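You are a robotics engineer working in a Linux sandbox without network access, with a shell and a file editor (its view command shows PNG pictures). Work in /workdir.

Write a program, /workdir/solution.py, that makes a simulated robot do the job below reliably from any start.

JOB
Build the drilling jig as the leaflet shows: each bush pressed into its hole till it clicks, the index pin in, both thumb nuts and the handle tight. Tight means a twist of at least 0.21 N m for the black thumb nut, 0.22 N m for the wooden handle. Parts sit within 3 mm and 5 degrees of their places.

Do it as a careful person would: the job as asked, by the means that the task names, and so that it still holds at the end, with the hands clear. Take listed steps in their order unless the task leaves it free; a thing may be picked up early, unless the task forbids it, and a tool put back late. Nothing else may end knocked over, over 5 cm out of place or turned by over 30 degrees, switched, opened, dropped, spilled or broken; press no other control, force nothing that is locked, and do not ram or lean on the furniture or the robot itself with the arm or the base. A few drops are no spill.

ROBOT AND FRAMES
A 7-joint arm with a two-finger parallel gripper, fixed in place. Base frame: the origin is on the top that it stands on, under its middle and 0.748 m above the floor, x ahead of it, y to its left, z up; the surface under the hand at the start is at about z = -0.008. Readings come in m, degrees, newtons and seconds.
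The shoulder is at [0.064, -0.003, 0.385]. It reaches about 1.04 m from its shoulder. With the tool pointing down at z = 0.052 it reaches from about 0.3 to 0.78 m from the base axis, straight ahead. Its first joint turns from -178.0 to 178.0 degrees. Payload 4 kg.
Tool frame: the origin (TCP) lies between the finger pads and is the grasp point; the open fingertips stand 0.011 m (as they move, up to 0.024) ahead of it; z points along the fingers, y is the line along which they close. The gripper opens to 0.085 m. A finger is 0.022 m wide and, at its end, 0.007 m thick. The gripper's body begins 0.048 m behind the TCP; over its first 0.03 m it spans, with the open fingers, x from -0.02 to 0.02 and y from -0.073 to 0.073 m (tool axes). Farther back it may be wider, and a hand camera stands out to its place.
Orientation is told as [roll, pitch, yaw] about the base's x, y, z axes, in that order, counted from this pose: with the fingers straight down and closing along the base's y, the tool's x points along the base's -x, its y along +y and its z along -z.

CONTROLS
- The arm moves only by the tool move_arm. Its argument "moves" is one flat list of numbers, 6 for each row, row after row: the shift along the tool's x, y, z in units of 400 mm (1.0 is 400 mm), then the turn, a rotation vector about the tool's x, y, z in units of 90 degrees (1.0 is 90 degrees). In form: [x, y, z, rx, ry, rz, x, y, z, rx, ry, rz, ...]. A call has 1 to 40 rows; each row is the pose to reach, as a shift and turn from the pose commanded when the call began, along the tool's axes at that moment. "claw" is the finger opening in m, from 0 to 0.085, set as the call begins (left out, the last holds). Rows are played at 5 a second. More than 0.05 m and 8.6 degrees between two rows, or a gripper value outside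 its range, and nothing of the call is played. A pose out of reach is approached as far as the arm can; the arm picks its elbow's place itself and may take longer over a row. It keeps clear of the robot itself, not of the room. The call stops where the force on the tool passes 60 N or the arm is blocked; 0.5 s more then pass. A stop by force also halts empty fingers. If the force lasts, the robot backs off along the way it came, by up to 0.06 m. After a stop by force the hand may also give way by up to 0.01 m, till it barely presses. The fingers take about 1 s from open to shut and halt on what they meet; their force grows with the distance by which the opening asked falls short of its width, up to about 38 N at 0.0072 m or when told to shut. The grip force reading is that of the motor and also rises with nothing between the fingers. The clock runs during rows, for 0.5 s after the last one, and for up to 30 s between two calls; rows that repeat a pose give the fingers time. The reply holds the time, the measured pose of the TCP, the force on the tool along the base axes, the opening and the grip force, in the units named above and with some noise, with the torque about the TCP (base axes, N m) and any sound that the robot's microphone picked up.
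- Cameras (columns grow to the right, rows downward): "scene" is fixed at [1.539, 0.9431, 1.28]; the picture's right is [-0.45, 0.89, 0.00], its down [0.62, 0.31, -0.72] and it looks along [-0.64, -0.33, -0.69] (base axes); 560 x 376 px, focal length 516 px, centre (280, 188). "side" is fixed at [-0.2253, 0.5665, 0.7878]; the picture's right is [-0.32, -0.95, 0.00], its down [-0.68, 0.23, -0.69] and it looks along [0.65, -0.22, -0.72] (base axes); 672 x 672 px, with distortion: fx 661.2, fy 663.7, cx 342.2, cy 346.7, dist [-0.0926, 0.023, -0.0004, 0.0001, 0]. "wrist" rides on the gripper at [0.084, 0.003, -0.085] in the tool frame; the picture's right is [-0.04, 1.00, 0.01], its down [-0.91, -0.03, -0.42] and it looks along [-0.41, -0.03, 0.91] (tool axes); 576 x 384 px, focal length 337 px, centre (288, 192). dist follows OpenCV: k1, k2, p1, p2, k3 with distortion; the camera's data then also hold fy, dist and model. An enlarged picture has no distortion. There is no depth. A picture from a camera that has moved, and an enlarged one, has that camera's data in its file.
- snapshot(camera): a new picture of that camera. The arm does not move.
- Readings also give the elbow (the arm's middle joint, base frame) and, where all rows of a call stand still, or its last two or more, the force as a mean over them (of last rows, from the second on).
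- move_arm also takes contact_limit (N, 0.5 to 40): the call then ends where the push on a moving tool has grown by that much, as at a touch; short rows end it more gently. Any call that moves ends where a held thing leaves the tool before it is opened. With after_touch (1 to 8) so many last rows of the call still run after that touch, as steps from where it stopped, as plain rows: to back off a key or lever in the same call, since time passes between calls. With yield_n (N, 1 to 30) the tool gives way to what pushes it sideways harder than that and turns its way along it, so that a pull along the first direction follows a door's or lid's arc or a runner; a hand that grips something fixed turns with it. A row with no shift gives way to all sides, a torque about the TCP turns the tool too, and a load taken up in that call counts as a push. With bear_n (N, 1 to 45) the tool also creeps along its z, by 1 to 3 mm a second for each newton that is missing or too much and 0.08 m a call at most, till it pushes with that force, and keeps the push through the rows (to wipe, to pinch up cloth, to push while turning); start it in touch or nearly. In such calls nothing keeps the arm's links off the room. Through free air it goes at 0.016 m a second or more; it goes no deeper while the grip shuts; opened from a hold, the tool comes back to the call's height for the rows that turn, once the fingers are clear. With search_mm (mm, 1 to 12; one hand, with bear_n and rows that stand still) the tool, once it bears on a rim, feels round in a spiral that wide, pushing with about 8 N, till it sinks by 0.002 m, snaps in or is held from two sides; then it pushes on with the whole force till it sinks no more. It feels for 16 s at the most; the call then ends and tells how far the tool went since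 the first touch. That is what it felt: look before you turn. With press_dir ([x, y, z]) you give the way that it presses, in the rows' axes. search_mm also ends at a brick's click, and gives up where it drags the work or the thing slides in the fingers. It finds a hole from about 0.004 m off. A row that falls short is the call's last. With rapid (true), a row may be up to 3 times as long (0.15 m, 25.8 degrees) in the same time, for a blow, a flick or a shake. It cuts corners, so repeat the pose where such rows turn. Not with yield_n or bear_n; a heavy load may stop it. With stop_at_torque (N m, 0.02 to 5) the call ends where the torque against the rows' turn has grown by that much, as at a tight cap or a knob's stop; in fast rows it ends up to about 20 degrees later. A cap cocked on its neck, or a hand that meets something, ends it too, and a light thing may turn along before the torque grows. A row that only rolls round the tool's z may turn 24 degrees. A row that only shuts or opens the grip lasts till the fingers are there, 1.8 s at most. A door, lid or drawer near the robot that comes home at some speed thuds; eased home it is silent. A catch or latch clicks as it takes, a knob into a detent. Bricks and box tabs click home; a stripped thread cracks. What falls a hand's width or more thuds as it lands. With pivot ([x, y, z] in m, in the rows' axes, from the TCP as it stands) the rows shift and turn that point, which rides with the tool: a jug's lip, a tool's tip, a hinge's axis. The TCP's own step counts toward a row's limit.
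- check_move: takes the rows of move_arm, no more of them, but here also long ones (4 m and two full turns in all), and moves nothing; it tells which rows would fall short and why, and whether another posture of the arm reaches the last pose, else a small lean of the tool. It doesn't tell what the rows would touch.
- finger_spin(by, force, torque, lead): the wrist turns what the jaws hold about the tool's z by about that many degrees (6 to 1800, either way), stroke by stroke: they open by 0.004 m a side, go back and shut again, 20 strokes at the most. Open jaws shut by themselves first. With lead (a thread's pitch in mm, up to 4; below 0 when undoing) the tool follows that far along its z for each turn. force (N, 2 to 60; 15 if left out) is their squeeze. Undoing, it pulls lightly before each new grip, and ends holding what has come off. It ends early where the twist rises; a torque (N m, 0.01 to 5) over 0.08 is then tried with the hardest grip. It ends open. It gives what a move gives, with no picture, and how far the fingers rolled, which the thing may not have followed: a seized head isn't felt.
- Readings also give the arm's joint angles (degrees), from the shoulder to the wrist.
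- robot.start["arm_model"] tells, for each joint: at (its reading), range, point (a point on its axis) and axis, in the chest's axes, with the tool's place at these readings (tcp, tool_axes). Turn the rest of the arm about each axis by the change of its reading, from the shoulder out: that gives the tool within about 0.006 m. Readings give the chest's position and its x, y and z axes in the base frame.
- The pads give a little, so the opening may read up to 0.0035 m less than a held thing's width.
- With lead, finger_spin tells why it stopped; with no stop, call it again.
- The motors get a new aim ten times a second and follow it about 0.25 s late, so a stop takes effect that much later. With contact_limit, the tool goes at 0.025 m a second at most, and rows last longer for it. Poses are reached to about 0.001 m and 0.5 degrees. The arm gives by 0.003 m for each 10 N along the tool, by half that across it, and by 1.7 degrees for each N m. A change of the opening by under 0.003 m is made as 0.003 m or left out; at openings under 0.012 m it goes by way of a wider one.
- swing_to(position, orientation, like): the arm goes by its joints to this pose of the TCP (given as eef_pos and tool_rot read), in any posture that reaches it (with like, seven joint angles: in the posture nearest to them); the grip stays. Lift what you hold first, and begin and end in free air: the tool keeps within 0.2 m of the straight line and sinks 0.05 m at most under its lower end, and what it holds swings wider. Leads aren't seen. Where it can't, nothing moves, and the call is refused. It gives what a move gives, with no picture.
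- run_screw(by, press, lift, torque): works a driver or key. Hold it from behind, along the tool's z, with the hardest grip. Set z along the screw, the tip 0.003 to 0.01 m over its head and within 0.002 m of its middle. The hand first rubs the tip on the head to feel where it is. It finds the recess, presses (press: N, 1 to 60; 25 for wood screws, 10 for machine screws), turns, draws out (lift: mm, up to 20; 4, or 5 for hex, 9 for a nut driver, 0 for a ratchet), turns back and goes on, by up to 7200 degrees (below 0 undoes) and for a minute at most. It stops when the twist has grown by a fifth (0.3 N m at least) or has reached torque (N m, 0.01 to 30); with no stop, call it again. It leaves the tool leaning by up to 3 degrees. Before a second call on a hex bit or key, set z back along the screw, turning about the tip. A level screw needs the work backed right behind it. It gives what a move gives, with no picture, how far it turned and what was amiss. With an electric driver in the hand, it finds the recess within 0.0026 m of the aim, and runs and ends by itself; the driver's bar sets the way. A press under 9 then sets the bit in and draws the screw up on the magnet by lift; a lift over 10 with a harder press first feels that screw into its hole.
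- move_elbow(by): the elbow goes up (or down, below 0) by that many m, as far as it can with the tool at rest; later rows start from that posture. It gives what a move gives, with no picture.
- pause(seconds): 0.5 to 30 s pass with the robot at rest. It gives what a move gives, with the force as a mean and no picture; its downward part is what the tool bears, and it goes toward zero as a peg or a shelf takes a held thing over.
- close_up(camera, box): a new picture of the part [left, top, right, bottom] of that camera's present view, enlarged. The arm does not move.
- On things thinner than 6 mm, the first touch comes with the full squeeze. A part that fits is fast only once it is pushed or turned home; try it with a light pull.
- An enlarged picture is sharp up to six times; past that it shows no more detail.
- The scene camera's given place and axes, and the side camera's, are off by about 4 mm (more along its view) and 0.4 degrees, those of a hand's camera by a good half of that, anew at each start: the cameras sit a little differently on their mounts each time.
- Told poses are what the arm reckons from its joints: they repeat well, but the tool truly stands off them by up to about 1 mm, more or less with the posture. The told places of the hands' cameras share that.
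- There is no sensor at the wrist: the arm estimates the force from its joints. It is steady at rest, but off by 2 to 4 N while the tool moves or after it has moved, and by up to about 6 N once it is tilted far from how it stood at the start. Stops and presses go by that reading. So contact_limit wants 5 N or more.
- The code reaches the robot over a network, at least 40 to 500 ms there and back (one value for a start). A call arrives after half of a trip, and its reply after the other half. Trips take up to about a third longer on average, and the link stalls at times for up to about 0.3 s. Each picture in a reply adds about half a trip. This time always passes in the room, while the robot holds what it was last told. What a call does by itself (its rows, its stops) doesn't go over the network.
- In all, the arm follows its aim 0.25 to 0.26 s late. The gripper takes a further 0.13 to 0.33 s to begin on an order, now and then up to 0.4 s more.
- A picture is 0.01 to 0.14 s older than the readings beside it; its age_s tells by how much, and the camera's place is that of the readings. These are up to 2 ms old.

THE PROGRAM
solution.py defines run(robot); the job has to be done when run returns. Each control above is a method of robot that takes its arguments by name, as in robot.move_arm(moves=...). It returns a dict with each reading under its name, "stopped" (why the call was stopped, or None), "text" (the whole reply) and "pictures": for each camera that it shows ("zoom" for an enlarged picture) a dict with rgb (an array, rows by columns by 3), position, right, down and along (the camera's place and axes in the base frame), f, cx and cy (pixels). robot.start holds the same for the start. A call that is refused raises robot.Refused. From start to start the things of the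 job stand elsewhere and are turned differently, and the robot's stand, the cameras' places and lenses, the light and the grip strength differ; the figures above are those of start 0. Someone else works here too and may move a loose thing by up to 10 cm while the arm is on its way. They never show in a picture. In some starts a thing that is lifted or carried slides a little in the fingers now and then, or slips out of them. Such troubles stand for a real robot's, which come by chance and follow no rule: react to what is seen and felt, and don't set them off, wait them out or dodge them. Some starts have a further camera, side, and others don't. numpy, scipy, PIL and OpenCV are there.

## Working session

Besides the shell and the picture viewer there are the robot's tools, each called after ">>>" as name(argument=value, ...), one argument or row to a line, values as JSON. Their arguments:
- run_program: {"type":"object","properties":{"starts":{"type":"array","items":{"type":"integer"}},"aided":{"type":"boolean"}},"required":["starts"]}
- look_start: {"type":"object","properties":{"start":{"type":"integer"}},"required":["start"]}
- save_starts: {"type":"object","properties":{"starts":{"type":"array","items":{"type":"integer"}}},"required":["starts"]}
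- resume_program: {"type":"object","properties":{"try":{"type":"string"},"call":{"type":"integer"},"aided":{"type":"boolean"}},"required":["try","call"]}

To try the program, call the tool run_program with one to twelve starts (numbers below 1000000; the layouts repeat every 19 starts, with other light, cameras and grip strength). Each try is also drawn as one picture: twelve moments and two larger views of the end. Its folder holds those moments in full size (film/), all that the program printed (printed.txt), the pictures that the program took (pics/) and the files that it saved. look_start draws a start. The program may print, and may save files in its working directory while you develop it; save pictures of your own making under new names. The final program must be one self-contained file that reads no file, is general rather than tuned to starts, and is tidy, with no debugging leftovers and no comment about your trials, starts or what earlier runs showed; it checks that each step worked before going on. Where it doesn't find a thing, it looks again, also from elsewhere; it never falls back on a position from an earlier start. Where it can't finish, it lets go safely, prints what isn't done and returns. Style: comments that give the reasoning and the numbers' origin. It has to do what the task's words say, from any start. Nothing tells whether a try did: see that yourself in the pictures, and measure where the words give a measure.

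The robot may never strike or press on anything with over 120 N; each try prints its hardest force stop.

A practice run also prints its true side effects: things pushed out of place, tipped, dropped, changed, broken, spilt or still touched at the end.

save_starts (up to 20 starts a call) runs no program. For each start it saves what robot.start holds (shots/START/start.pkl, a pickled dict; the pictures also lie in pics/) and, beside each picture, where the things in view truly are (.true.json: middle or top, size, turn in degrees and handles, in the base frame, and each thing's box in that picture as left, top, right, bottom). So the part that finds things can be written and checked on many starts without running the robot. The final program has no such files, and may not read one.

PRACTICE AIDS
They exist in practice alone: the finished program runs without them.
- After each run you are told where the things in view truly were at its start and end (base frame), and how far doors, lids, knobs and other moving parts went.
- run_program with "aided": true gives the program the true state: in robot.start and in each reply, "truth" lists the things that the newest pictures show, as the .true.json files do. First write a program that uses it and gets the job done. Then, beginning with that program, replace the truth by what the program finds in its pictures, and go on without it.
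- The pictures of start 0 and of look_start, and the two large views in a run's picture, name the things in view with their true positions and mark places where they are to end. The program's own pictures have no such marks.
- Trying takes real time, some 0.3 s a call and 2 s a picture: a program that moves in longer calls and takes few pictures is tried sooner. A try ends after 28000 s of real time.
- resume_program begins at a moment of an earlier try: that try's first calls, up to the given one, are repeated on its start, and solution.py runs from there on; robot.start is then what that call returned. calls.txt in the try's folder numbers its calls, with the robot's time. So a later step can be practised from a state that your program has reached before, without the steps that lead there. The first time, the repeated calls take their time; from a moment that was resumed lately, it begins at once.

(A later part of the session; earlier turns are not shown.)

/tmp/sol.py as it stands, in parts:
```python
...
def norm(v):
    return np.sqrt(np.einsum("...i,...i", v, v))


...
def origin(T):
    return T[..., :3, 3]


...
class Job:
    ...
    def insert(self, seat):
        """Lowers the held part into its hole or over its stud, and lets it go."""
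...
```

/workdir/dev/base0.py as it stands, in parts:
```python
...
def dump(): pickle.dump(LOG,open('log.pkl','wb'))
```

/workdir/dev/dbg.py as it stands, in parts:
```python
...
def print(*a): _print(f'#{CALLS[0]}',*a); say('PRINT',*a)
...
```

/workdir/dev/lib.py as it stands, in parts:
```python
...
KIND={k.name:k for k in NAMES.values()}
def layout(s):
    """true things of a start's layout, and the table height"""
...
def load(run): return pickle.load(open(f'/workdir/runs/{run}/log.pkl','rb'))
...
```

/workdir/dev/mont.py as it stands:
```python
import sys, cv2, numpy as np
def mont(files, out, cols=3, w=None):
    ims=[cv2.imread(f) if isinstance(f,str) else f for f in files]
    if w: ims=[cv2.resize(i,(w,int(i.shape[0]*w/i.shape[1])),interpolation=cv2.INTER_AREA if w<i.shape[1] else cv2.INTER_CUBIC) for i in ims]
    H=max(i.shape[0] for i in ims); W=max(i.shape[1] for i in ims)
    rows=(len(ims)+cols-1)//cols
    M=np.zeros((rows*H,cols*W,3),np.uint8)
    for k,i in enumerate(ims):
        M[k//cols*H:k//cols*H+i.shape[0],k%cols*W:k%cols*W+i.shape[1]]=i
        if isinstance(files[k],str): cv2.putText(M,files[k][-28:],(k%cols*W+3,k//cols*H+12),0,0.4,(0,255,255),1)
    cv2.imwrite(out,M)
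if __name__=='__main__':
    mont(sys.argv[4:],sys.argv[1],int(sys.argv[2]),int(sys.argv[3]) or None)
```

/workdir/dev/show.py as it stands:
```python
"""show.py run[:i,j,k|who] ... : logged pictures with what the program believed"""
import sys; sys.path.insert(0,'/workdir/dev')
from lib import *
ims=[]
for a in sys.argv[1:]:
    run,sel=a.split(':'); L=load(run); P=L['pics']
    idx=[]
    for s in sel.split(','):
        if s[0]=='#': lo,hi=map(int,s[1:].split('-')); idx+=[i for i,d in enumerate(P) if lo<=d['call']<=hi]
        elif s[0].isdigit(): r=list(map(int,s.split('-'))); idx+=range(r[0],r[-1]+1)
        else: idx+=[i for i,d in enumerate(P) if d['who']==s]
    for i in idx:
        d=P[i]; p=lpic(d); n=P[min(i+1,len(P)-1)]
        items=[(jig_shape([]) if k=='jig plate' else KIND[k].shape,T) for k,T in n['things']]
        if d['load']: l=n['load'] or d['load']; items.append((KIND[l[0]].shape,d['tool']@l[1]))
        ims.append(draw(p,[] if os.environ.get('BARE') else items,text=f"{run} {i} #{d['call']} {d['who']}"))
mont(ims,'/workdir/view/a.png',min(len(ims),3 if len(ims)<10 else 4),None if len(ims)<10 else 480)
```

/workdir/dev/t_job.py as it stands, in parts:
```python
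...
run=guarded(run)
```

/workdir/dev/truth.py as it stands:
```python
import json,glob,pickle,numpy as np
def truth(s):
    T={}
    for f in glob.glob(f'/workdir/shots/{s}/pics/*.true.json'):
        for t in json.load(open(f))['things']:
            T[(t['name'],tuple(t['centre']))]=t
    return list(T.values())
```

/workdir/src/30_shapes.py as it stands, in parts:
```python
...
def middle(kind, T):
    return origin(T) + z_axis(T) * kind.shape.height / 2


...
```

>>> run_program(
  starts=[1,0,13],
)

```text
start 1: the program ran to its end; ended at 12481 s after 6934 calls; force stops 0; side effects: none; picture: runs/012_start1/film.png
truly, at the start (base frame, m): jig plate middle [0.534, 0.14, 0.025], turned 40.0 degrees; red index pin middle [0.483, -0.107, 0.014], turned -146.0 degrees; beech fence middle [0.521, 0.287, 0.003], turned 46.0 degrees; aluminium spacer middle [0.656, 0.317, -0.002], turned 129.0 degrees; aluminium spacer middle [0.679, 0.139, -0.002], turned -8.0 degrees; gold drill bush middle [0.368, 0.013, 0.003], turned -138.0 degrees; gold drill bush middle [0.345, 0.052, 0.003], turned 169.0 degrees; silver drill bush middle [0.293, 0.026, 0.003], turned 118.0 degrees; silver drill bush middle [0.255, -0.131, 0.003], turned -28.0 degrees; silver drill bush middle [0.468, -0.193, 0.003], turned -173.0 degrees; silver drill bush middle [0.324, 0.127, 0.003], turned -55.0 degrees; gold drill bush middle [0.53, -0.126, 0.003], turned -161.0 degrees; black thumb nut middle [0.739, 0.28, 0.003], turned 24.0 degrees; black thumb nut middle [0.661, 0.37, 0.003], turned 109.0 degrees; wooden handle middle [0.784, 0.11, 0.012], turned -37.0 degrees; leaflet middle [0.277, 0.292, 0.127], turned 43.0 degrees
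truly, at the end (base frame, m): jig plate middle [0.534, 0.14, 0.025], turned 40.0 degrees; red index pin middle [0.483, -0.107, 0.014], turned -146.0 degrees; beech fence middle [0.521, 0.287, 0.003], turned 46.0 degrees; aluminium spacer middle [0.656, 0.317, -0.002], turned 129.0 degrees; aluminium spacer middle [0.679, 0.139, -0.002], turned -8.0 degrees; gold drill bush middle [0.642, 0.185, 0.016], turned 37.0 degrees; gold drill bush middle [0.495, 0.061, 0.016], turned -29.0 degrees; silver drill bush middle [0.568, 0.123, 0.016], turned 103.0 degrees; silver drill bush middle [0.568, 0.052, 0.003], turned 37.0 degrees; silver drill bush middle [0.593, 0.144, 0.016], turned 86.0 degrees; silver drill bush middle [0.544, 0.103, 0.016], turned 103.0 degrees; gold drill bush middle [0.519, 0.082, 0.016], turned -68.0 degrees; black thumb nut middle [0.739, 0.28, 0.003], turned 24.0 degrees; black thumb nut middle [0.661, 0.37, 0.003], turned 109.0 degrees; wooden handle middle [0.784, 0.11, 0.012], turned -37.0 degrees; drilled block middle [0.375, -0.121, 0.005], turned 71.0 degrees
#65 Trying again: the gold bush is not where it was.
#145 Trying again: the gold bush in hole 2 does not go in.
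#235 Trying again: the gold bush in hole 2 does not go in.
#325 Trying again: the gold bush in hole 2 does not go in.
#416 Trying again: the gold bush in hole 2 does not go in.
#449 Trying again: the gold bush slipped out of the fingers.
#533 Trying again: swing_to was refused: it found no way there; nothing moved.
#904 Trying again: the silver bush slipped out of the fingers.
#1590 Trying again: no silver bush is to be seen.
#2312 Trying again: no silver bush is to be seen.
#2719 Trying again: the silver bush is not where it was.
#3379 Trying again: no silver bush is to be seen.
#4098 Trying again: no silver bush is to be seen.
#4673 Trying again: no silver bush is to be seen.
#5311 Trying again: no silver bush is to be seen.
#5894 Trying again: no silver bush is to be seen.
#6570 Trying again: no silver bush is to be seen.
#6930 Giving up: the silver bush is not where it was.
#6931 Not done: the silver bush in hole 7, the index pin in hole 1, the fence on the studs, the spacer on the left stud, the spacer on the right stud, the thumb nut on the left stud, the thumb nut on the right stud, the handle on the middle stud.
#6931 real 10796 cpu 4820 pics 5070

start 0: the program ran to its end; ended at 121 s after 66 calls; force stops 0; side effects: none; picture: runs/012_start0/film.png
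truly, at the start (base frame, m): jig plate middle [0.413, 0.254, 0.023], turned -176.0 degrees; red index pin middle [0.81, 0.407, 0.012], turned 61.0 degrees; beech fence middle [0.456, 0.151, 0.001], turned -179.0 degrees; aluminium spacer middle [0.075, 0.409, -0.004], turned 122.0 degrees; aluminium spacer middle [0.235, 0.529, -0.004], turned 118.0 degrees; gold drill bush middle [0.444, 0.36, 0.001], turned 60.0 degrees; gold drill bush middle [0.764, 0.163, 0.001], turned -34.0 degrees; silver drill bush middle [0.689, 0.133, 0.001], turned -140.0 degrees; silver drill bush middle [0.432, 0.437, 0.001], turned -28.0 degrees; silver drill bush middle [0.643, 0.203, 0.001], turned -73.0 degrees; silver drill bush middle [0.526, 0.361, 0.001], turned 78.0 degrees; gold drill bush middle [0.631, 0.385, 0.001], turned -17.0 degrees; black thumb nut middle [0.387, 0.377, 0.001], turned -173.0 degrees; black thumb nut middle [0.057, 0.355, 0.001], turned 72.0 degrees; wooden handle middle [0.193, 0.301, 0.01], turned 45.0 degrees; drilled block middle [0.692, 0.291, 0.003], turned 179.0 degrees
truly, at the end (base frame, m): jig plate middle [0.413, 0.254, 0.023], turned -176.0 degrees; red index pin middle [0.81, 0.407, 0.012], turned 61.0 degrees; beech fence middle [0.456, 0.151, 0.001], turned -179.0 degrees; aluminium spacer middle [0.075, 0.409, -0.004], turned 122.0 degrees; aluminium spacer middle [0.235, 0.529, -0.004], turned 118.0 degrees; gold drill bush middle [0.444, 0.36, 0.001], turned 60.0 degrees; gold drill bush middle [0.764, 0.163, 0.001], turned -34.0 degrees; silver drill bush middle [0.689, 0.133, 0.001], turned -140.0 degrees; silver drill bush middle [0.432, 0.437, 0.001], turned -28.0 degrees; silver drill bush middle [0.643, 0.203, 0.001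], turned -73.0 degrees; silver drill bush middle [0.526, 0.361, 0.001], turned 78.0 degrees; gold drill bush middle [0.631, 0.385, 0.001], turned -17.0 degrees; black thumb nut middle [0.387, 0.377, 0.001], turned -173.0 degrees; black thumb nut middle [0.057, 0.355, 0.001], turned 72.0 degrees; wooden handle middle [0.193, 0.301, 0.01], turned 45.0 degrees; leaflet middle [0.483, -0.028, 0.125], turned -179.0 degrees
#9 Trying again: the jig plate is not where it was.
#13 Trying again: the jig plate is not where it was.
#34 Trying again: the jig plate is not where it was.
#39 Trying again: the jig plate is not where it was.
#43 Trying again: the jig plate is not where it was.
#47 Trying again: the jig plate is not where it was.
#51 Trying again: the jig plate is not where it was.
#55 Trying again: the jig plate is not where it was.
#60 Trying again: the jig plate is not where it was.
#65 Giving up: the jig plate is not where it was.
#66 Not done: all of the jig.
#66 real 94 cpu 36 pics 38

start 13: the program ran to its end; ended at 768 s after 585 calls; force stops 0; side effects: jg bush3 is still touched; picture: runs/012_start13/film.png
truly, at the start (base frame, m): jig plate middle [0.471, 0.161, 0.026], turned 44.0 degrees; red index pin middle [0.376, -0.122, 0.015], turned -38.0 degrees; beech fence middle [0.388, 0.231, 0.004], turned -133.0 degrees; aluminium spacer middle [0.645, 0.082, -0.001], turned -38.0 degrees; aluminium spacer middle [0.805, 0.271, -0.001], turned -17.0 degrees; gold drill bush middle [0.156, -0.101, 0.004], turned -172.0 degrees; gold drill bush middle [0.527, 0.007, 0.004], turned -30.0 degrees; silver drill bush middle [0.189, 0.021, 0.004], turned -175.0 degrees; silver drill bush middle [0.41, -0.13, 0.004], turned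 -134.0 degrees; silver drill bush middle [0.573, -0.031, 0.004], turned -161.0 degrees; silver drill bush middle [0.303, 0.03, 0.004], turned 91.0 degrees; gold drill bush middle [0.223, -0.197, 0.004], turned -140.0 degrees; black thumb nut middle [0.687, 0.385, 0.004], turned 60.0 degrees; black thumb nut middle [0.589, 0.079, 0.004], turned -148.0 degrees; wooden handle middle [0.727, 0.267, 0.013], turned -33.0 degrees; leaflet middle [0.312, 0.36, 0.128], turned 49.0 degrees
truly, at the end (base frame, m): jig plate middle [0.471, 0.161, 0.026], turned 44.0 degrees; red index pin middle [0.376, -0.122, 0.015], turned -38.0 degrees; beech fence middle [0.388, 0.231, 0.004], turned -133.0 degrees; aluminium spacer middle [0.645, 0.082, -0.001], turned -38.0 degrees; aluminium spacer middle [0.805, 0.271, -0.001], turned -17.0 degrees; gold drill bush middle [0.461, 0.102, 0.017], turned 84.0 degrees; gold drill bush middle [0.438, 0.08, 0.017], turned -84.0 degrees; silver drill bush middle [0.53, 0.169, 0.017], turned -34.0 degrees; silver drill bush middle [0.553, 0.187, 0.108], turned -133.0 degrees; silver drill bush middle [0.507, 0.147, 0.017], turned 70.0 degrees; silver drill bush middle [0.484, 0.125, 0.017], turned 49.0 degrees; gold drill bush middle [0.576, 0.214, 0.017], turned -80.0 degrees; black thumb nut middle [0.687, 0.385, 0.004], turned 60.0 degrees; black thumb nut middle [0.589, 0.079, 0.004], turned -148.0 degrees; wooden handle middle [0.727, 0.267, 0.013], turned -33.0 degrees; leaflet middle [0.312, 0.36, 0.128], turned 49.0 degrees
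#584 Trying again: the silver bush in hole 7 does not go in.
#584 Trying again: the arm cannot get there.
#584 Trying again: the arm cannot get there.
#584 Trying again: the arm cannot get there.
#584 Trying again: the arm cannot get there.
#584 Trying again: the arm cannot get there.
#584 Trying again: the arm cannot get there.
#584 Trying again: the arm cannot get there.
#584 Trying again: the arm cannot get there.
#584 Giving up: the arm cannot get there.
#585 Not done: the silver bush in hole 7, the index pin in hole 1, the fence on the studs, the spacer on the left stud, the spacer on the right stud, the thumb nut on the left stud, the thumb nut on the right stud, the handle on the middle stud.
#585 real 547 cpu 93 pics 182
```

```bash
cd /workdir; sed -n 1,22p runs/012_start0/log.txt | cut -c1-200; echo; grep -n "" runs/012_start1/log.txt | awk -F'#' '{split($2,a," "); if (a[1]>=55 && a[1]<=125) print}' | cut -c1-210 | grep -v identify | head -60; python dev/show.py 012_start0:0-2
```

```text
    1.1 #2    calibrate()
    4.5 #4     view([331.4 419.9   0. ], 0.56, (10, 0, 20))
    7.6 #6     find_flat(pic1, leaflet, Flat, 0, arr(70, 2, 2), -) = ([481.   70.7  -2.3] t0.0 y-179.2, 0.9992, 0.6331) [0.4s]
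    7.6 #6     find_flat(pic1, jig plate, Assembly, 0, arr(70, 2, 2), -) = ([413.7 255.5  -6.4] t0.0 y-175.9, 0.8439, 1) [0.5s]
    7.6 #6     find_flat(pic1, fence, Flat, 0, arr(70, 2, 2), -) = ([456.  152.3  -6. ] t0.0 y0.7, 0.99, 1) [0.4s]
    7.6 #6     find_flat(pic1, drilled block, Flat, 0, arr(70, 2, 2), -) = ([691.2 291.3  -5. ] t0.0 y-0.9, 0.995, 0.7019) [0.3s]
    7.6 #6    feel_table()
    7.6 #6     inspect(<jig plate [411.7 256.8   0. ] t0.0 y-175.9>)
    7.6 #6      view([411.7 256.8  12. ], 0.3, (15, 25, 5, 35), of=<jig plate [411.7 256.8   0. ] t0.0 y-175.9>)
   15.2 #9      track pic2 Asse d [ 1.07 -1.69 -0.89] -0.03 share 0.56
   15.2 #9     !! inspect the jig plate is not where it was
   15.2 #9    !! feel_table the jig plate is not where it was
   15.2 #9    PRINT Trying again: the jig plate is not where it was.
   15.2 #9    feel_table()
   15.2 #9      view([466.6 291.    0. ], 0.56, (10, 0, 20))
   19.1 #11     track pic3 Flat d [ 1.74 -1.69 -0.19] -0.04 share 0.95
   19.1 #11     find_flat(pic3, jig plate, Assembly, 0, arr(70, 2, 2), -) = ([413.9 254.5  -7.5] t0.0 y-175.8, 0.9119, 1) [0.5s]
   19.1 #11     track pic3 Flat d [ 0.99 -1.5  -0.09] 0.02 share 0.92
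   19.1 #11     track pic3 Flat d [ 1.65 -1.78 -0.15] 0.25 share 0.93
   19.1 #11    inspect(<jig plate [413.5 255.6  -0. ] t0.0 y-175.8>)
   19.1 #11     view([413.5 255.6  12. ], 0.3, (15, 25, 5, 35), of=<jig plate [413.5 255.6  -0. ] t0.0 y-175.8>)
   24.4 #13     track pic4 Asse d [-2.6  -2.58 -0.79] -0.11 share 0.54

56:  106.9 #58   assemble(the gold bush in hole 2)
57:  106.9 #58    take(<gold bush [ 515.8 -125.5    3.3] t90.0 y18.0>, the gold bush in hole 2)
58:  106.9 #58     inspect(<gold bush [ 515.8 -125.5    3.3] t90.0 y18.0>)
59:  106.9 #58      view([ 529.1 -121.2    3.3], 0.22, (30, 20, 40, 10, -15, 50, -30), of=<gold bush [ 515.8 -125.5    3.3] t90.0 y18.0>)
61:  116.4 #62      track pic34 Flat d [-0.56 -0.11 -0.56] 0.16 share 0.99
62:  116.4 #62     = <gold bush [ 517.8 -131.1    3.3] t90.0 y18.3> [1.0s]
63:  116.4 #62     plan(<gold bush [ 517.8 -131.1    3.3] t90.0 y18.3>, the gold bush in hole 2) = grasp 10.9 lean 40 o42 w18 hold [-12.4   0.   34.2] t130.0 y-0.0 [0.2s]
64:  123.6 #65     track pic35 Turn d [-1.16 -1.73  0.05] -7.51 share 0.39
65:  123.6 #65    !! take the gold bush is not where it was
66:  123.6 #65   !! assemble the gold bush is not where it was
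67:  123.6 #65   PRINT Trying again: the gold bush is not where it was.
68:  123.6 #65   assemble(the gold bush in hole 2)
69:  123.6 #65    take(<gold bush [360.3   7.1   3.3] t90.0 y41.2>, the gold bush in hole 2)
70:  123.6 #65     inspect(<gold bush [360.3   7.1   3.3] t90.0 y41.2>)
71:  123.6 #65      view([370.9  16.3   3.3], 0.22, (30, 20, 40, 10, -15, 50, -30), of=<gold bush [360.3   7.1   3.3] t90.0 y41.2>)
73:  131.4 #70      track pic37 Flat d [-1.25 -1.06 -0.48] 0.0 share 0.98
74:  131.4 #70     = <gold bush [358.9   3.    3.2] t90.0 y41.4> [0.9s]
75:  131.4 #70     plan(<gold bush [358.9   3.    3.2] t90.0 y41.4>, the gold bush in hole 2) = grasp 13.2 lean 35 o24 w18 hold [14.3  0.  33. ] t125.0 y-180.0 [0.2s]
76:  146.7 #75     track pic38 Turn d [-0.15  0.2  -0.11] -0.04 share 0.99
77:  154.9 #80        . move_arm {'contact_limit': 6.0} [381.7  23.9  21.7] F [-1.2, -2.1, -1.2] Tz -0.16 w 0.0244  
78:  158.2 #82    = True [1.2s]
79:  158.2 #82    insert(the gold bush in hole 2)
80:  158.2 #83     track_in_hand pic39 ndar d [-0.49 -0.06  0.26] [-0.04 -1.3   0.06] share 1.00
81:  170.9 #89     track_in_hand pic40 ndar d [ 0.39  0.06 -0.27] [-0.07  0.74  0.09] share 0.94
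82:  170.9 #90     track pic41 Asse d [-0.71  0.58 -0.64] -0.1 share 0.90
83:  178.8 #95        . move_arm {'contact_limit': 6.0} [502.6  42.5  49.4] F [-2.5, -2.0, -1.7] Tz -0.74 w 0.0181 stopped in row 6: the force on the tool changed by as much as was aske 
84:  180.3 #97     track_in_hand pic42 ndar d [-0.15  0.07 -0.02] [-0.08 -1.04  0.11] share 0.92
85:  180.3 #98     track pic43 Asse d [-0.1   2.42 -0.7 ] 0.02 share 0.94
86:  188.2 #103       . move_arm {'contact_limit': 6.0} [504.3  42.4  49.8] F [-2.8, -2.8, -0.4] Tz -0.77 w 0.0181 stopped in row 6: the force on the tool changed by as much as was aske 
87:  189.6 #105    track_in_hand pic44 ndar d [ 0.11  0.08 -0.07] [-0.15  0.13  0.2 ] share 0.92
88:  189.6 #106    track pic45 Asse d [-0.27  2.45 -0.78] -0.03 share 0.91
89:  197.6 #111       . move_arm {'contact_limit': 6.0} [502.8  43.   49.7] F [-1.1, -2.3, -1.5] Tz -0.45 w 0.0181 stopped in row 6: the force on the tool changed by as much as was aske 
90:  199.0 #113    track_in_hand pic46 ndar d [-0.01 -0.01 -0.11] [ 0.   -0.12  0.  ] share 0.92
91:  199.0 #114    track pic47 Asse d [-0.41  3.08 -0.48] 0.0 share 0.91
92:  206.8 #119       . move_arm {'contact_limit': 6.0} [501.4  42.2  49.8] F [-4.0, -3.2, -1.9] Tz -0.94 w 0.0181 stopped in row 5: the force on the tool changed by as much as was aske 
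93:  208.3 #121    track_in_hand pic48 ndar d [ 0.09 -0.02 -0.01] [ 0.02  0.38 -0.03] share 0.95
94:  208.3 #122    track pic49 Asse d [-0.17  1.61 -0.6 ] 0.05 share 0.91
```

View /workdir/view/a.png

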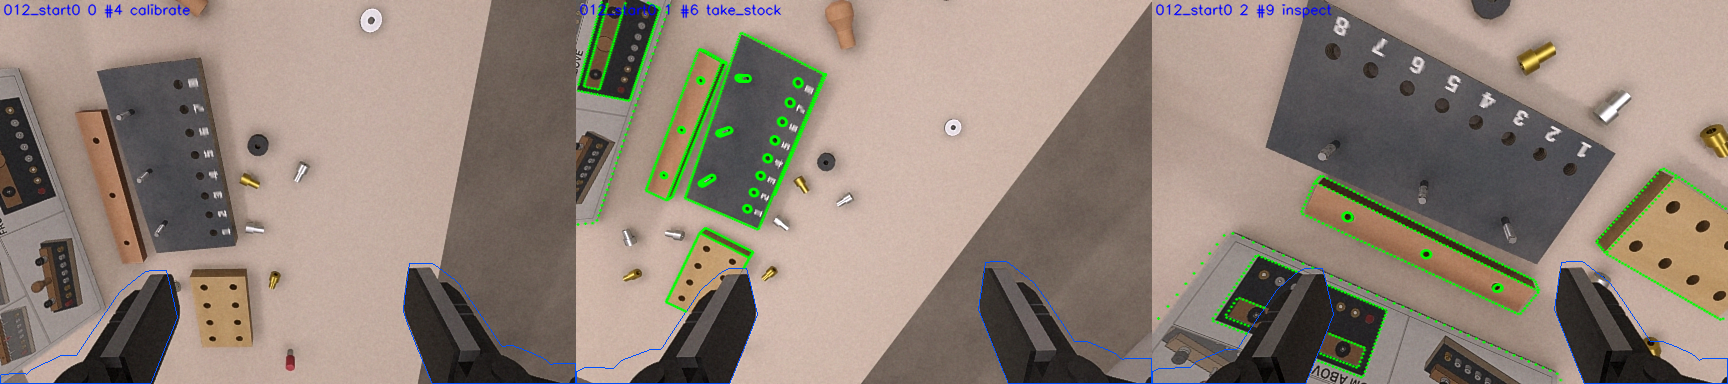

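```bash
cd /workdir && cat > dev/lg.sh <<'E'
#!/bin/bash
# lg.sh run lo hi [exclude regex]
awk -F'#' -v lo=$2 -v hi=$3 '{split($2,a," "); if (a[1]>=lo && a[1]<=hi) print}' /workdir/runs/$1/log.txt | grep -Ev "${4:-ZZZ}" | sed -e 's/the force on the tool changed.*aske/force/' -e "s/{'contact_limit': 6.0}/L/" -e 's/  */ /g' | cut -c1-190
E
chmod +x dev/lg.sh; grep "camera error" runs/012*/log.txt; dev/lg.sh 012_start1 436 452; dev/lg.sh 012_start1 528 534; dev/lg.sh 012_start1 890 905; grep -n "identify.*\[ *5[5-8][0-9]\.[0-9 ] *[3-7][0-9]\." runs/012_start1/log.txt | cut -c1-170 | head -12; dev/lg.sh 012_start1 2700 2719 "identify"
```

```text
runs/012_start0/log.txt:  120.6 #66   camera error [-0.72  0.16 -2.42] [ 0.03 -0.03 -0.1 ] table 0.0
runs/012_start1/log.txt:12480.8 #6931 camera error [-2.21  1.33  0.83] [0.03 0.03 0.05] table -5.56856742100752
runs/012_start13/log.txt:  768.4 #585  camera error [-0.74 -1.81  5.37] [-0.01 -0.05  0.09] table -4.794454272652283
 702.1 #439 track pic115 Turn d [ 0.4 -0.04 -0.07] 0.19 share 0.93
 710.2 #444 . move_arm L [643.4 3.9 21. ] F [-3.4, 0.0, -0.7] Tz -0.01 w 0.0425 
 713.7 #446 = True [2.4s]
 713.7 #446 insert(the gold bush in hole 2)
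 713.7 #447 track_in_hand pic116 ndar d [-0.81 -0.15 -0.42] [ 0.05 0.05 -0.05] share 0.90
 718.4 #449 . swing_to {} [634.4 -12.3 181.8] F [-1.7, -0.5, -0.3] Tz -0.11 w 0.0 the held thing left the tool; the commanded pose is now the measured o {'heard': 'thud'}
 718.4 #449 !! insert the gold bush slipped out of the fingers
 718.4 #449 !! assemble the gold bush slipped out of the fingers
 718.4 #449 PRINT Trying again: the gold bush slipped out of the fingers.
 718.4 #449 assemble(the gold bush in hole 2)
 718.4 #449 take(<gold bush [332.7 54. 3.4] t90.0 y-11.6>, the gold bush in hole 2)
 718.4 #449 inspect(<gold bush [332.7 54. 3.4] t90.0 y-11.6>)
 718.4 #449 view([346.4 51.2 3.4], 0.22, (30, 20, 40, 10, -15, 50, -30), of=<gold bush [332.7 54. 3.4] t90.0 y-11.6>)
 724.5 #452 identify(pic117, [346.4 51.2 -5.6], all, -) = (gold bush, [332.4 54.1 3.3] t90.0 y-11.5, 0.9699) [0.8s]
 853.9 #529 . move_arm L [ 507.5 -227.2 20.5] F [-2.9, -0.3, 1.0] Tz -0.06 w 0.0414 
 857.4 #531 = True [2.4s]
 857.4 #531 insert(the gold bush in hole 3)
 857.4 #532 track_in_hand pic132 ndar d [-1.07 0.08 0.56] [-0. 1.97 -0.01] share 0.99
 860.6 #533 !! insert swing_to was refused: it found no way there; nothing moved
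 860.6 #533 !! assemble swing_to was refused: it found no way there; nothing moved
 860.6 #533 PRINT Trying again: swing_to was refused: it found no way there; nothing moved.
 860.6 #533 assemble(the gold bush in hole 3)
 860.6 #533 put_down(the gold bush in hole 3)
 860.6 #533 plan(<gold bush [674.7 -26.5 3.4] t90.0 y180.0>, the gold bush in hole 3) = grasp 10.9 lean 45 o42 w18 hold [10.6 0. 35.2] t135.0 y-180.0 [0.2s]
 1457.4 #894 track pic195 Turn d [-0. 1.44 -0.03] -0.9 share 0.65
 1465.5 #899 . move_arm L [632.1 -10.7 19.9] F [-3.4, 0.6, -3.7] Tz -0.15 w 0.0425 
 1469.0 #901 = True [2.3s]
 1469.0 #901 insert(the silver bush in hole 6)
 1469.0 #902 track_in_hand pic196 ndar d [0.01 0.2 0.39] [-0.11 2.52 0.12] share 1.00
 1474.6 #904 . swing_to {} [607.9 88.3 145. ] F [-2.5, 0.3, -0.6] Tz 0.14 w 0.0 the held thing left the tool; the commanded pose is now the measured o {'heard': 'thud'}
 1474.6 #904 !! insert the silver bush slipped out of the fingers
 1474.6 #904 !! assemble the silver bush slipped out of the fingers
 1474.6 #904 PRINT Trying again: the silver bush slipped out of the fingers.
 1474.6 #904 assemble(the silver bush in hole 6)
 1474.6 #904 take(<silver bush [ 455.2 -194.6 3.4] t90.0 y6.3>, the silver bush in hole 6)
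 1474.6 #904 inspect(<silver bush [ 455.2 -194.6 3.4] t90.0 y6.3>)
 1474.6 #904 view([ 469.1 -193.1 3.4], 0.22, (30, 20, 40, 10, -15, 50, -30), of=<silver bush [ 455.2 -194.6 3.4] t90.0 y6.3>)
569: 1581.8 #975    identify(pic211, [569.8  52.7  -5.6], all, -) = (silver bush, [554.7  47.2   3.4] t90.0 y16.6, 0.6892) [0.8s]
581: 1608.8 #987    identify(pic217, [572.5  47.2  -5.6], all, -) = (silver bush, [555.9  43.5   3.4] t90.0 y18.8, 0.6307) [1.3s]
591: 1646.6 #1003   identify(pic225, [573.7  49.6  -5.6], all, -) = (silver bush, [557.8  43.7   3.4] t90.0 y24.5, 0.7175) [1.2s]
643: 1768.2 #1064   identify(pic270, [573.1  49.5  -5.6], all, -) = (silver bush, [555.7  45.4   3.4] t90.0 y21.7, 0.7122) [1.2s]
657: 1802.1 #1081   identify(pic281, [572.6  48.2  -5.6], all, -) = (silver bush, [557.5  44.2   3.4] t90.0 y23.5, 0.6661) [1.1s]
771: 2083.4 #1227   identify(pic388, [574.   48.4  -5.6], all, -) = (silver bush, [556.6  46.1   3.4] t90.0 y21.5, 0.6661) [0.9s]
811: 2151.2 #1267   identify(pic423, [573.1  50.6  -5.6], all, -) = (silver bush, [556.8  45.5   3.4] t90.0 y20.9, 0.6604) [0.7s]
827: 2175.8 #1283   identify(pic438, [586.3  38.2  -5.6], all, -) = (None, None, 0) [1.0s]
1205: 2961.1 #1716   identify(pic806, [574.2  50.3  -5.6], all, -) = (silver bush, [558.1  43.9   3.4] t90.0 y24.4, 0.7214) [0.9s]
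1237: 3038.3 #1753   identify(pic834, [578.7  53.9  -5.6], all, -) = (None, None, 0) [1.1s]
1415: 3387.4 #1953   identify(pic1005, [571.7  53.2  -5.6], all, -) = (silver bush, [554.6  47.    3.4] t90.0 y16.8, 0.7232) [1.0s]
1630: 3806.2 #2191   identify(pic1215, [572.3  47.1  -5.6], all, -) = (silver bush, [557.   41.1   3.4] t90.0 y30.4, 0.6315) [1.0s]
 4789.2 #2703 view([520.2 195.6 -5.6], 0.42, (20, 30, 10, -15))
 4809.0 #2706 track pic1622 Asse d [-0.71 -0.19 -0.11] -0.05 share 0.88
 4809.0 #2706 track pic1622 Flat d [ 0.93 0.44 -0.04] -0.04 share 0.86
 4809.0 #2706 track pic1622 Flat d [-0.95 0.11 -0.04] -0.0 share 0.99
 4809.0 #2715 take(<silver bush [553.2 49.4 3.5] t90.0 y8.9>, the silver bush in hole 7)
 4809.0 #2715 inspect(<silver bush [553.2 49.4 3.5] t90.0 y8.9>)
 4809.0 #2715 view([567.1 51.6 3.5], 0.22, (30, 20, 40, 10, -15, 50, -30), of=<silver bush [553.2 49.4 3.5] t90.0 y8.9>)
 4826.6 #2718 track pic1633 Asse d [ 0.45 0.67 -0.07] -0.07 share 0.91
 4826.6 #2719 !! inspect the silver bush is not where it was
 4826.6 #2719 !! take the silver bush is not where it was
 4826.6 #2719 !! assemble the silver bush is not where it was
 4826.6 #2719 PRINT Trying again: the silver bush is not where it was.
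 4826.6 #2719 assemble(the silver bush in hole 7)
 4826.6 #2719 view([556.8 56.9 -5.6], 0.42, (20, 30, 10, -15))
```

```bash
cd /workdir && ls -la runs/012_start1/log.pkl; du -sh runs/012_start1; df -h . | tail -1; python - <<'E'
import pickle
L=pickle.load(open('/workdir/runs/012_start1/log.pkl','rb')); P=L['pics']; L['pics']=P[:300]+P[1632:1634]; pickle.dump(L,open('/workdir/runs/012_start1/log.pkl','wb'))
E
rm -rf runs/012_start1/pics; python dev/show.py 012_start1:33,35,38,39,40,41,195,211,225,300,301,116; dev/lg.sh 012_start13 470 530 "identify|Flat"
```

```text
-rw-r--r-- 1 agent agent 1510634535 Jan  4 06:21 runs/012_start1/log.pkl
3.0G	runs/012_start1
/dev/vda        252G  5.4G   76G   7% /
 644.3 #473 . move_arm L [546. 159.6 49.9] F [-1.3, 1.3, 0.5] Tz 0.08 w 0.0179 stopped in row 6: force 
 645.5 #475 track_in_hand pic158 ndar d [-0.05 -0. 0.36] [-0. 0.92 0. ] share 0.89
 645.5 #476 track pic159 Asse d [-0.69 0.12 -0.22] 0.05 share 0.92
 651.6 #481 . move_arm L [547.7 160.9 51.3] F [-1.0, 0.6, 2.1] Tz 0.39 w 0.0179 stopped in row 7: force 
 652.8 #483 track_in_hand pic160 ndar d [-0.02 0.03 0.05] [-0.03 0.24 0.03] share 0.87
 652.8 #484 track pic161 Asse d [-0.45 0.26 -0.12] -0.02 share 0.92
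 658.7 #489 . move_arm L [545.7 159.5 46. ] F [1.5, 0.4, 2.3] Tz 0.17 w 0.0179 
 658.7 #489 let go at (plate) [ 47.1 -33.9 18.8] t0.3 y104.8
 659.9 #490 feel(the silver bush in hole 6)
 669.2 #497 track pic162 Asse d [ 0.3 -0.15 -0.22] -0.27 share 0.85
 674.8 #499 . move_arm L [531. 168.6 56.8] F [-0.6, 0.7, 0.8] Tz 0.25 w 0.0 stopped in row 19: the force on the tool changed by as much as was ask 
 674.8 #499 = 0.001545 [0.4s]
 674.8 #499 press(the silver bush in hole 6)
 676.7 #501 . move_arm {} [531.2 168.6 56.6] F [-3.9, -0.9, 12.4] Tz 0.26 w 0.0 
 677.7 #502 . move_arm {} [531.3 168.6 56.5] F [-5.6, -1.7, 18.5] Tz 0.26 w 0.0 
 678.7 #503 . move_arm {} [531.3 168.6 56.4] F [-6.9, -3.3, 24.3] Tz 0.24 w 0.0 
 679.7 #504 . move_arm {} [530.9 168.6 55.4] F [-8.4, -3.3, 29.0] Tz 0.07 w 0.0 {'heard': 'snap'}
 680.8 #505 . pause {'seconds': 0.5} [530.9 168.6 55.4] F [-8.5, -3.2, 29.4] Tz 0.08 w 0.0 
 683.6 #507 . move_arm L [530.9 169.3 55.5] F [-0.5, 0.4, 1.7] Tz 0.27 w 0.0 stopped in row 5: force 
 683.6 #507 = 0.000245 [0.0s]
 683.6 #507 assemble(the silver bush in hole 7)
 683.6 #507 take(<silver bush [ 405.1 -141.7 4.2] t90.0 y45.7>, the silver bush in hole 7)
 683.6 #507 inspect(<silver bush [ 405.1 -141.7 4.2] t90.0 y45.7>)
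 683.6 #507 view([ 414.9 -131.7 4.2], 0.22, (30, 20, 40, 10, -15, 50, -30), of=<silver bush [ 405.1 -141.7 4.2] t90.0 y45.7>)
 689.4 #512 = <silver bush [ 401.6 -141.5 4.2] t90.0 y45.9> [1.4s]
 689.4 #512 plan(<silver bush [ 401.6 -141.5 4.2] t90.0 y45.9>, the silver bush in hole 7) = grasp 12.1 lean 45 o42 w18 hold [-10.6 0. 35.2] t135.0 y0.0 [0.2s]
 694.9 #515 track pic165 Turn d [-0.35 0.61 -0.1 ] 0.12 share 0.97
 701.2 #520 . move_arm L [ 424.2 -117.5 22. ] F [0.7, 0.6, 1.0] Tz 0.04 w 0.0416 
 704.1 #522 = True [1.7s]
 704.1 #522 insert(the silver bush in hole 7)
 704.1 #523 track_in_hand pic166 ndar d [-0.34 -0.12 0.28] [0.03 0.1 0.03] share 0.98
 715.0 #528 track_in_hand pic167 ndar d [ 0.11 -0.03 -0.08] [0.02 0.11 0.02] share 0.98
 715.0 #529 track pic168 Asse d [ 0.15 -0.03 -0.02] -0.21 share 0.97
```

View /workdir/view/a.png

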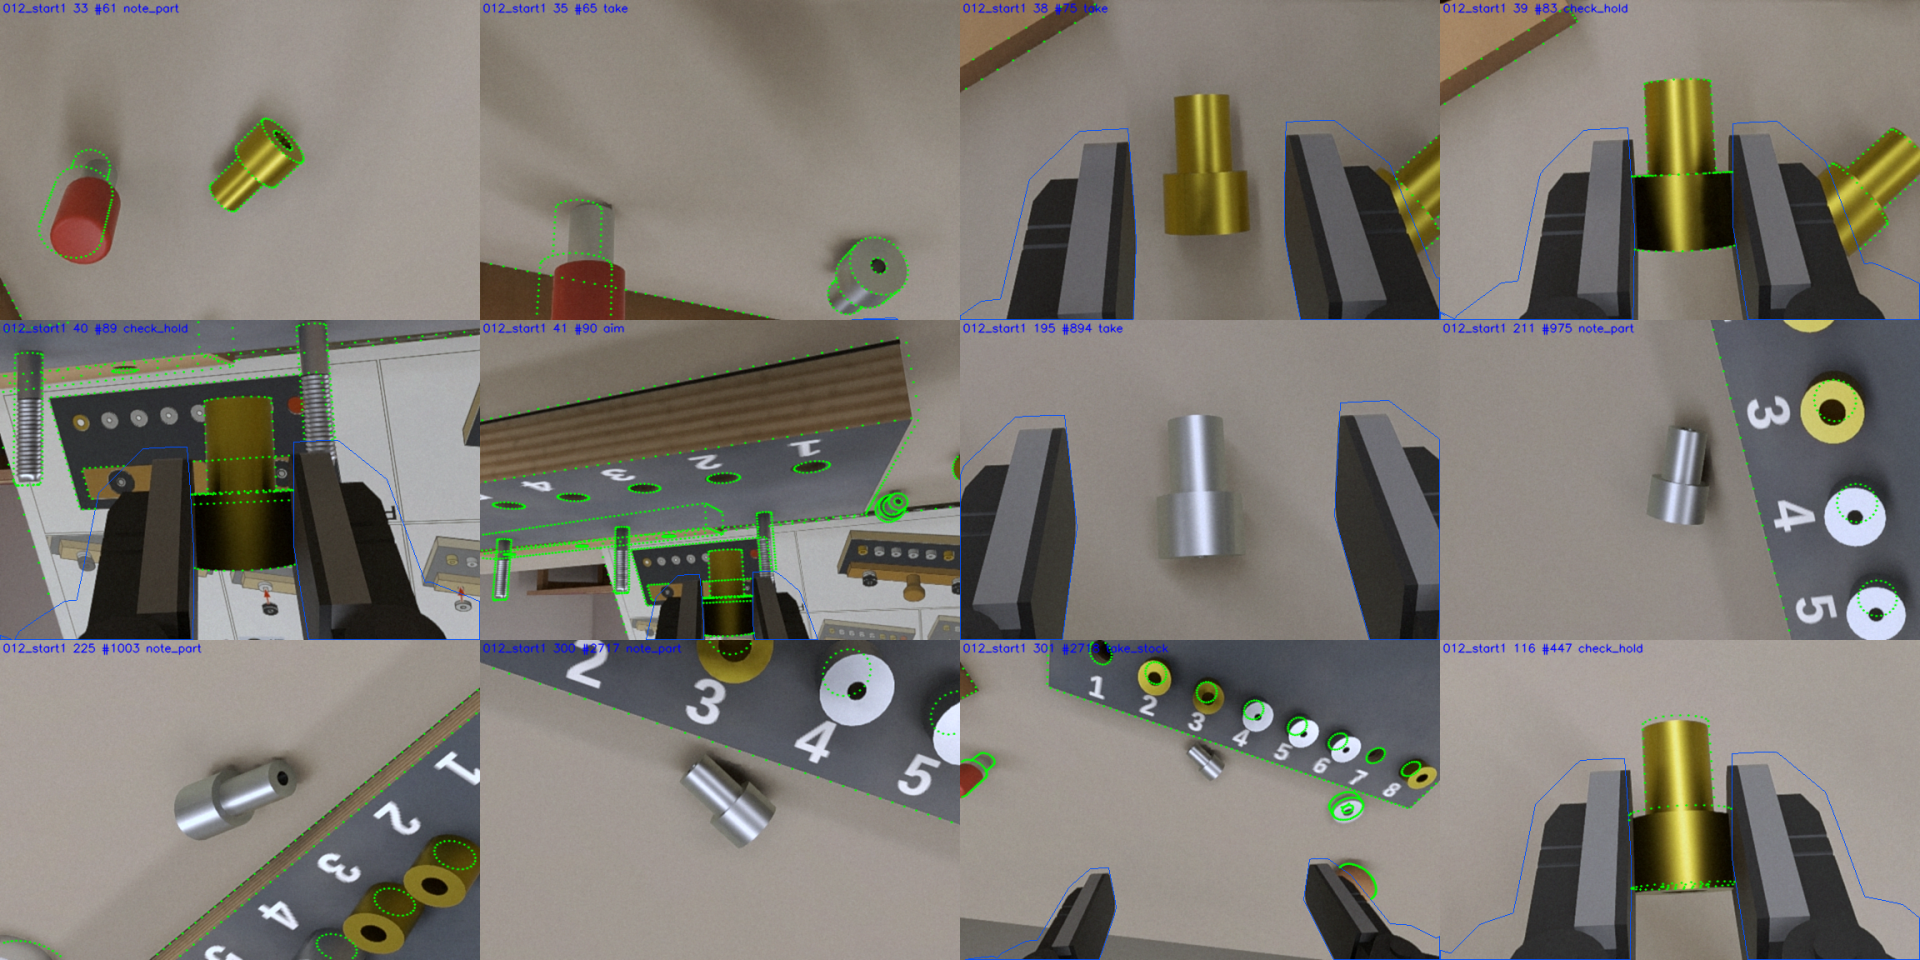

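```bash
cd /workdir && cat > /tmp/t.py <<'E'
import sys; sys.path.insert(0,'/workdir/dev')
from lib import *
for run in('012_start1','012_start13'):
    L=load(run); P=L['pics']; true,table=layout(int(run[9:]))
    for i,d in enumerate(P[:36]):
        new=[(k,T) for k,T in P[i+1]['things'] if not any(k==k2 and np.allclose(T,T2) for k2,T2 in d['things'])]
        s=''
        for k,T in new:
            c=[t for t in true if t.kind is KIND[k]]
            if not c: continue
            e=min((middle(KIND[k],T)-middle(KIND[k],t.T) for t in c),key=norm)
            s+=f' {k[:6]} {(e*1e3).round(1)} cam {(e@d["T"][:3,:2]*1e3).round(1)} d{norm(origin(T)-origin(d["T"])):.2f}'
        if s: print(i,d['call'],d['who'][:6],(origin(d['T'])*1e3).round(1),s)
E
python /tmp/t.py | cut -c1-230; dev/lg.sh 012_start13 0 600 | grep -c "let go"; dev/lg.sh 012_start13 0 600 | grep -E "let go|L \[.*w 0.01[78]" | cut -c1-120 | head -40
```

```text
1 7 take_s [498.3 190.6 550.9]  jig pl [ 0.9 -0.9  6. ] cam [0.3 3. ] d0.55 fence [ 1.5 -2.1  6. ] cam [0.3 4.3] d0.56 drille [1.8 3.4 6. ] cam [ 3.3 -0.1] d0.64
2 9 take_s [243.7 134.1 551.2]  jig pl [-2.1 -2.5  6. ] cam [-3.   2.9] d0.62 fence [-0.4 -2.7  6. ] cam [-1.6  3.9] d0.63 drille [-1.   1.2  6. ] cam [-0.2  0.4] d0.62 leafle [ 0.6 -1.5  6. ] cam [-0.2  3.4] d0.57
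3 11 inspec [464.8 174.4 301.3]  jig pl [-1.1 -0.1  6. ] cam [-0.6  1.5] d0.31
4 12 take_s [464.8 174.4 301.5]  jig pl [-1.  -0.1  6. ] cam [-0.6  1.6] d0.31 fence [-0.1 -2.8  6. ] cam [-2.5  3.6] d0.33
5 13 note_p [464.8 174.4 301.4]  gold b [-0.9  4.8  5.9] cam [ 3.7 -0.6] d0.42
6 14 note_p [464.8 174.4 301.4]  gold b [2.9 3.3 5.8] cam [4.3 3.1] d0.35
8 16 note_p [464.8 174.4 301.4]  spacer [-2.  -3.2  6. ] cam [-3.8  2.2] d0.38
10 18 note_p [464.8 174.4 301.4]  index  [0.2 3.7 6. ] cam [3.3 0.8] d0.41
11 19 note_p [464.8 174.4 301.4]  spacer [-3.  -0.6  6. ] cam [-2.1  0.3] d0.37
12 20 note_p [464.8 174.4 301.4]  thumb  [-3.8 -2.9  6. ] cam [-4.5  0.7] d0.42
13 21 note_p [464.8 174.4 301.4]  jig pl [-1.  -0.1  0.4] cam [-0.6 -0.6] d0.32 fence [-0.1 -2.8  0.4] cam [-2.4  1.4] d0.33 drille [-1.   1.2  0.4] cam [ 0.5 -1.2] d0.43 leafle [ 0.6 -1.5  0.4] cam [-1.   1.4] d0.33 gold b [-0.9 
14 31 read_l [547.2 166.3 428.8]  leafle [0.7 0.4 0.4] cam [-0.7 -0. ] d0.48
16 35 take_s [500.5  98.7 389.1]  jig pl [ 0.4 -1.1  0.4] cam [-0.4 -0.8] d0.40 fence [ 1.5 -1.2  0.4] cam [-1.5 -0.9] d0.44 leafle [0.9 1.1 0.4] cam [-0.9  1.2] d0.44
18 37 note_p [500.5  98.7 389. ]  thumb  [ 1.5 -1.2  0.4] cam [-1.5 -0.8] d0.50
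19 38 note_p [500.5  98.7 389. ]  silver [ 1.7 -0.2  0.4] cam [-1.7 -0. ] d0.42
20 41 take_s [394.4  46.3 388.7]  fence [ 1.8 -1.5  0.4] cam [ 0.4 -1.9] d0.48 leafle [1.4 1.  0.4] cam [-1.5 -0.5] d0.43
21 42 note_p [394.5  46.4 388.6]  gold b [ 1.4 -0.8  0.4] cam [-0.  -1.2] d0.39
22 43 note_p [394.5  46.4 388.7]  silver [ 1.3 -0.5  0.4] cam [-0.2 -1. ] d0.40
23 44 note_p [394.5  46.4 388.6]  silver [ 0.3 -0.1  0.4] cam [-0.1 -0.1] d0.45
24 46 take_s [342.8 576.9 389.2]  fence [ 1.3 -0.9  0.4] cam [1.6 0.3] d0.52
27 51 take_s [625.3  61.  388.9]  drille [1.1 0.6 0.4] cam [ 0.7 -0.8] d0.50
28 52 note_p [625.3  60.9 388.9]  silver [ 1.1 -0.1  0.4] cam [ 1.  -0.2] d0.49
31 57 note_p [526.8 368.4 358.6]  handle [ 0.9 -1.3  0.2] cam [-1.2  0.9] d0.53
33 61 note_p [581.  -26.  194.4]  gold b [ 1.1 -0.7  0.3] cam [1.3 0.2] d0.23
34 62 take_s [580.9 -25.9 194.2]  drille [1.2 0.8 0.4] cam [ 0.6 -0.7] d0.30
1 6 take_s [368.8 433.2 545.5]  leafle [3.  2.8 5. ] cam [4.  0.7] d0.56 jig pl [3.5 4.7 5. ] cam [ 5.4 -0.7] d0.62 fence [3.7 4.1 5. ] cam [ 5.2 -0.1] d0.58
2 8 inspec [435.4 232.4 295.6]  jig pl [0.8 1.  5. ] cam [1.2 1.6] d0.31
3 9 take_s [435.4 232.5 295.7]  jig pl [0.8 1.  5. ] cam [1.2 1.5] d0.31
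4 10 note_p [435.4 232.5 295.6]  gold b [1.5 4.5 4.8] cam [ 3.6 -1. ] d0.38
5 11 note_p [435.4 232.5 295.6]  silver [5.6 4.1 4.8] cam [6.9 1.2] d0.36
8 14 note_p [435.4 232.5 295.6]  silver [0.3 5.5 4.9] cam [ 3.  -2.3] d0.41
9 15 note_p [435.4 232.5 295.6]  thumb  [-0.1  3.5  5. ] cam [ 1.7 -0.9] d0.37
10 16 note_p [435.4 232.5 295.6]  spacer [-0.4  3.5  5. ] cam [ 1.4 -1. ] d0.39
14 20 note_p [435.4 232.5 295.6]  leafle [3.  2.8 0.2] cam [ 3.9 -0.8] d0.31 jig pl [0.8 1.  0.2] cam [ 1.2 -0.4] d0.31 fence [3.7 4.1 0.2] cam [ 5.2 -1.5] d0.30 gold b [1.5 4.5 0. ] cam [ 3.6 -2.8] d0.38 silver [5.6 4.1 0. ] cam 
15 31 read_l [503.  160.4 423.8]  leafle [-0.8 -0.3  0.2] cam [0.9 0.3] d0.47
17 35 take_s [558.5 383.6 384.1]  leafle [ 1.3 -1.3  0.2] cam [1.8 0.5] d0.43 jig pl [ 3.2 -1.   0.2] cam [ 3.3 -0.6] d0.46 fence [ 2.6 -0.9  0.2] cam [ 2.7 -0.4] d0.45
18 36 note_p [558.4 383.6 384.3]  handle [3.5 0.1 0.4] cam [ 3.  -1.5] d0.45
19 37 note_p [558.5 383.6 384.3]  silver [ 5.  -1.1  0.1] cam [ 4.9 -1.3] d0.65
22 40 note_p [558.5 383.6 384.3]  silver [ 4.9 -1.7  0.2] cam [ 5.1 -0.8] d0.67
23 41 note_p [558.5 383.6 384.3]  index  [ 3.9 -3.6  0.2] cam [5.1 1.1] d0.67
31 50 note_p [388.5 196.8 383.6]  gold b [ 3.3 -1.6  0.2] cam [ 3.  -1.7] d0.54
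32 51 note_p [388.5 196.8 383.7]  thumb  [-222.3   65.2    5.7] cam [-167.   145.1] d0.38
6
 245.0 #166 . move_arm L [445.1 58.6 50.4] F [-0.3, 0.1, 3.0] Tz 0.21 w 0.0179 stopped in row 5: force 
 251.9 #174 . move_arm L [445.7 58.1 50.2] F [-1.0, 0.8, 2.2] Tz 0.12 w 0.0179 stopped in row 5: force 
 259.1 #182 . move_arm L [442.7 61.2 44.8] F [2.7, 2.4, 2.3] Tz 0.23 w 0.0179 
 259.1 #182 let go at (plate) [-79.8 -33.6 18.4] t0.2 y59.9
 324.8 #226 . move_arm L [462. 119. 45.7] F [1.0, 0.7, -0.9] Tz -0.04 w 0.0179 
 324.8 #226 let go at (plate) [-48.2 -35. 17.9] t0.4 y-135.2
 399.9 #275 . move_arm L [581.1 196.7 50.1] F [0.0, 0.5, 0.7] Tz 0.39 w 0.0179 stopped in row 6: force 
 407.0 #283 . move_arm L [583.4 197.2 51.5] F [0.2, 1.0, 1.7] Tz 0.32 w 0.0179 stopped in row 6: force 
 414.1 #291 . move_arm L [580.9 197.4 50.1] F [1.4, -0.3, -0.9] Tz 0.16 w 0.0179 stopped in row 6: force 
 421.1 #299 . move_arm L [580.1 195.1 51.5] F [0.4, -0.4, 1.3] Tz 0.37 w 0.0179 stopped in row 6: force 
 428.0 #307 . move_arm L [581.8 198.2 51.1] F [0.3, -0.1, 1.0] Tz 0.45 w 0.0179 stopped in row 6: force 
 434.9 #315 . move_arm L [580.6 196.7 46.2] F [-0.6, 0.6, 2.9] Tz 0.28 w 0.0179 
 434.9 #315 let go at (plate) [111.1 -34.1 19.1] t0.2 y60.3
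 501.8 #361 . move_arm L [493.6 140.1 45.3] F [0.7, -0.8, -1.0] Tz 0.24 w 0.0179 
 501.8 #361 let go at (plate) [-15.8 -34.9 17.5] t0.1 y-165.0
 561.9 #403 . move_arm L [511.7 164.6 44.3] F [2.9, 0.7, 0.0] Tz 0.07 w 0.0179 
 561.9 #403 let go at (plate) [ 15.9 -34.7 18.9] t0.2 y-150.1
 622.6 #449 . move_arm L [546.1 160.7 50.1] F [-0.2, 0.5, 1.4] Tz 0.26 w 0.0179 stopped in row 6: force 
 629.9 #457 . move_arm L [548.1 160.4 52. ] F [0.1, 1.0, 1.7] Tz 0.37 w 0.0179 stopped in row 5: force 
 637.2 #465 . move_arm L [545.6 160.9 50.3] F [-0.6, 0.0, 1.1] Tz 0.33 w 0.0179 stopped in row 6: force 
 644.3 #473 . move_arm L [546. 159.6 49.9] F [-1.3, 1.3, 0.5] Tz 0.08 w 0.0179 stopped in row 6: force 
 651.6 #481 . move_arm L [547.7 160.9 51.3] F [-1.0, 0.6, 2.1] Tz 0.39 w 0.0179 stopped in row 7: force 
 658.7 #489 . move_arm L [545.7 159.5 46. ] F [1.5, 0.4, 2.3] Tz 0.17 w 0.0179 
 658.7 #489 let go at (plate) [ 47.1 -33.9 18.8] t0.3 y104.8
 721.1 #534 . move_arm L [541.2 179.1 50.5] F [1.1, 1.4, 1.5] Tz 0.29 w 0.0179 stopped in row 7: force 
 728.0 #542 . move_arm L [542.6 178.9 51.6] F [-0.9, 0.7, 1.8] Tz 0.2 w 0.0179 stopped in row 5: force 
 734.9 #550 . move_arm L [540.9 179.8 50.8] F [-1.1, 0.0, 0.8] Tz 0.18 w 0.0179 stopped in row 5: force 
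 742.3 #558 . move_arm L [540.8 177.9 49.7] F [0.8, 2.4, -1.9] Tz 0.26 w 0.0179 stopped in row 7: force 
 749.8 #566 . move_arm L [544.4 181.9 54.9] F [0.2, 0.5, 1.1] Tz 0.12 w 0.0179 stopped in row 8: force 
 756.8 #574 . move_arm L [542.3 180.1 55.4] F [-0.6, 0.2, 0.6] Tz 0.22 w 0.0179 stopped in row 7: force 
 763.7 #582 . move_arm L [543.5 179.2 55.8] F [-1.1, 0.3, 1.0] Tz 0.22 w 0.0179 stopped in row 6: force 
```

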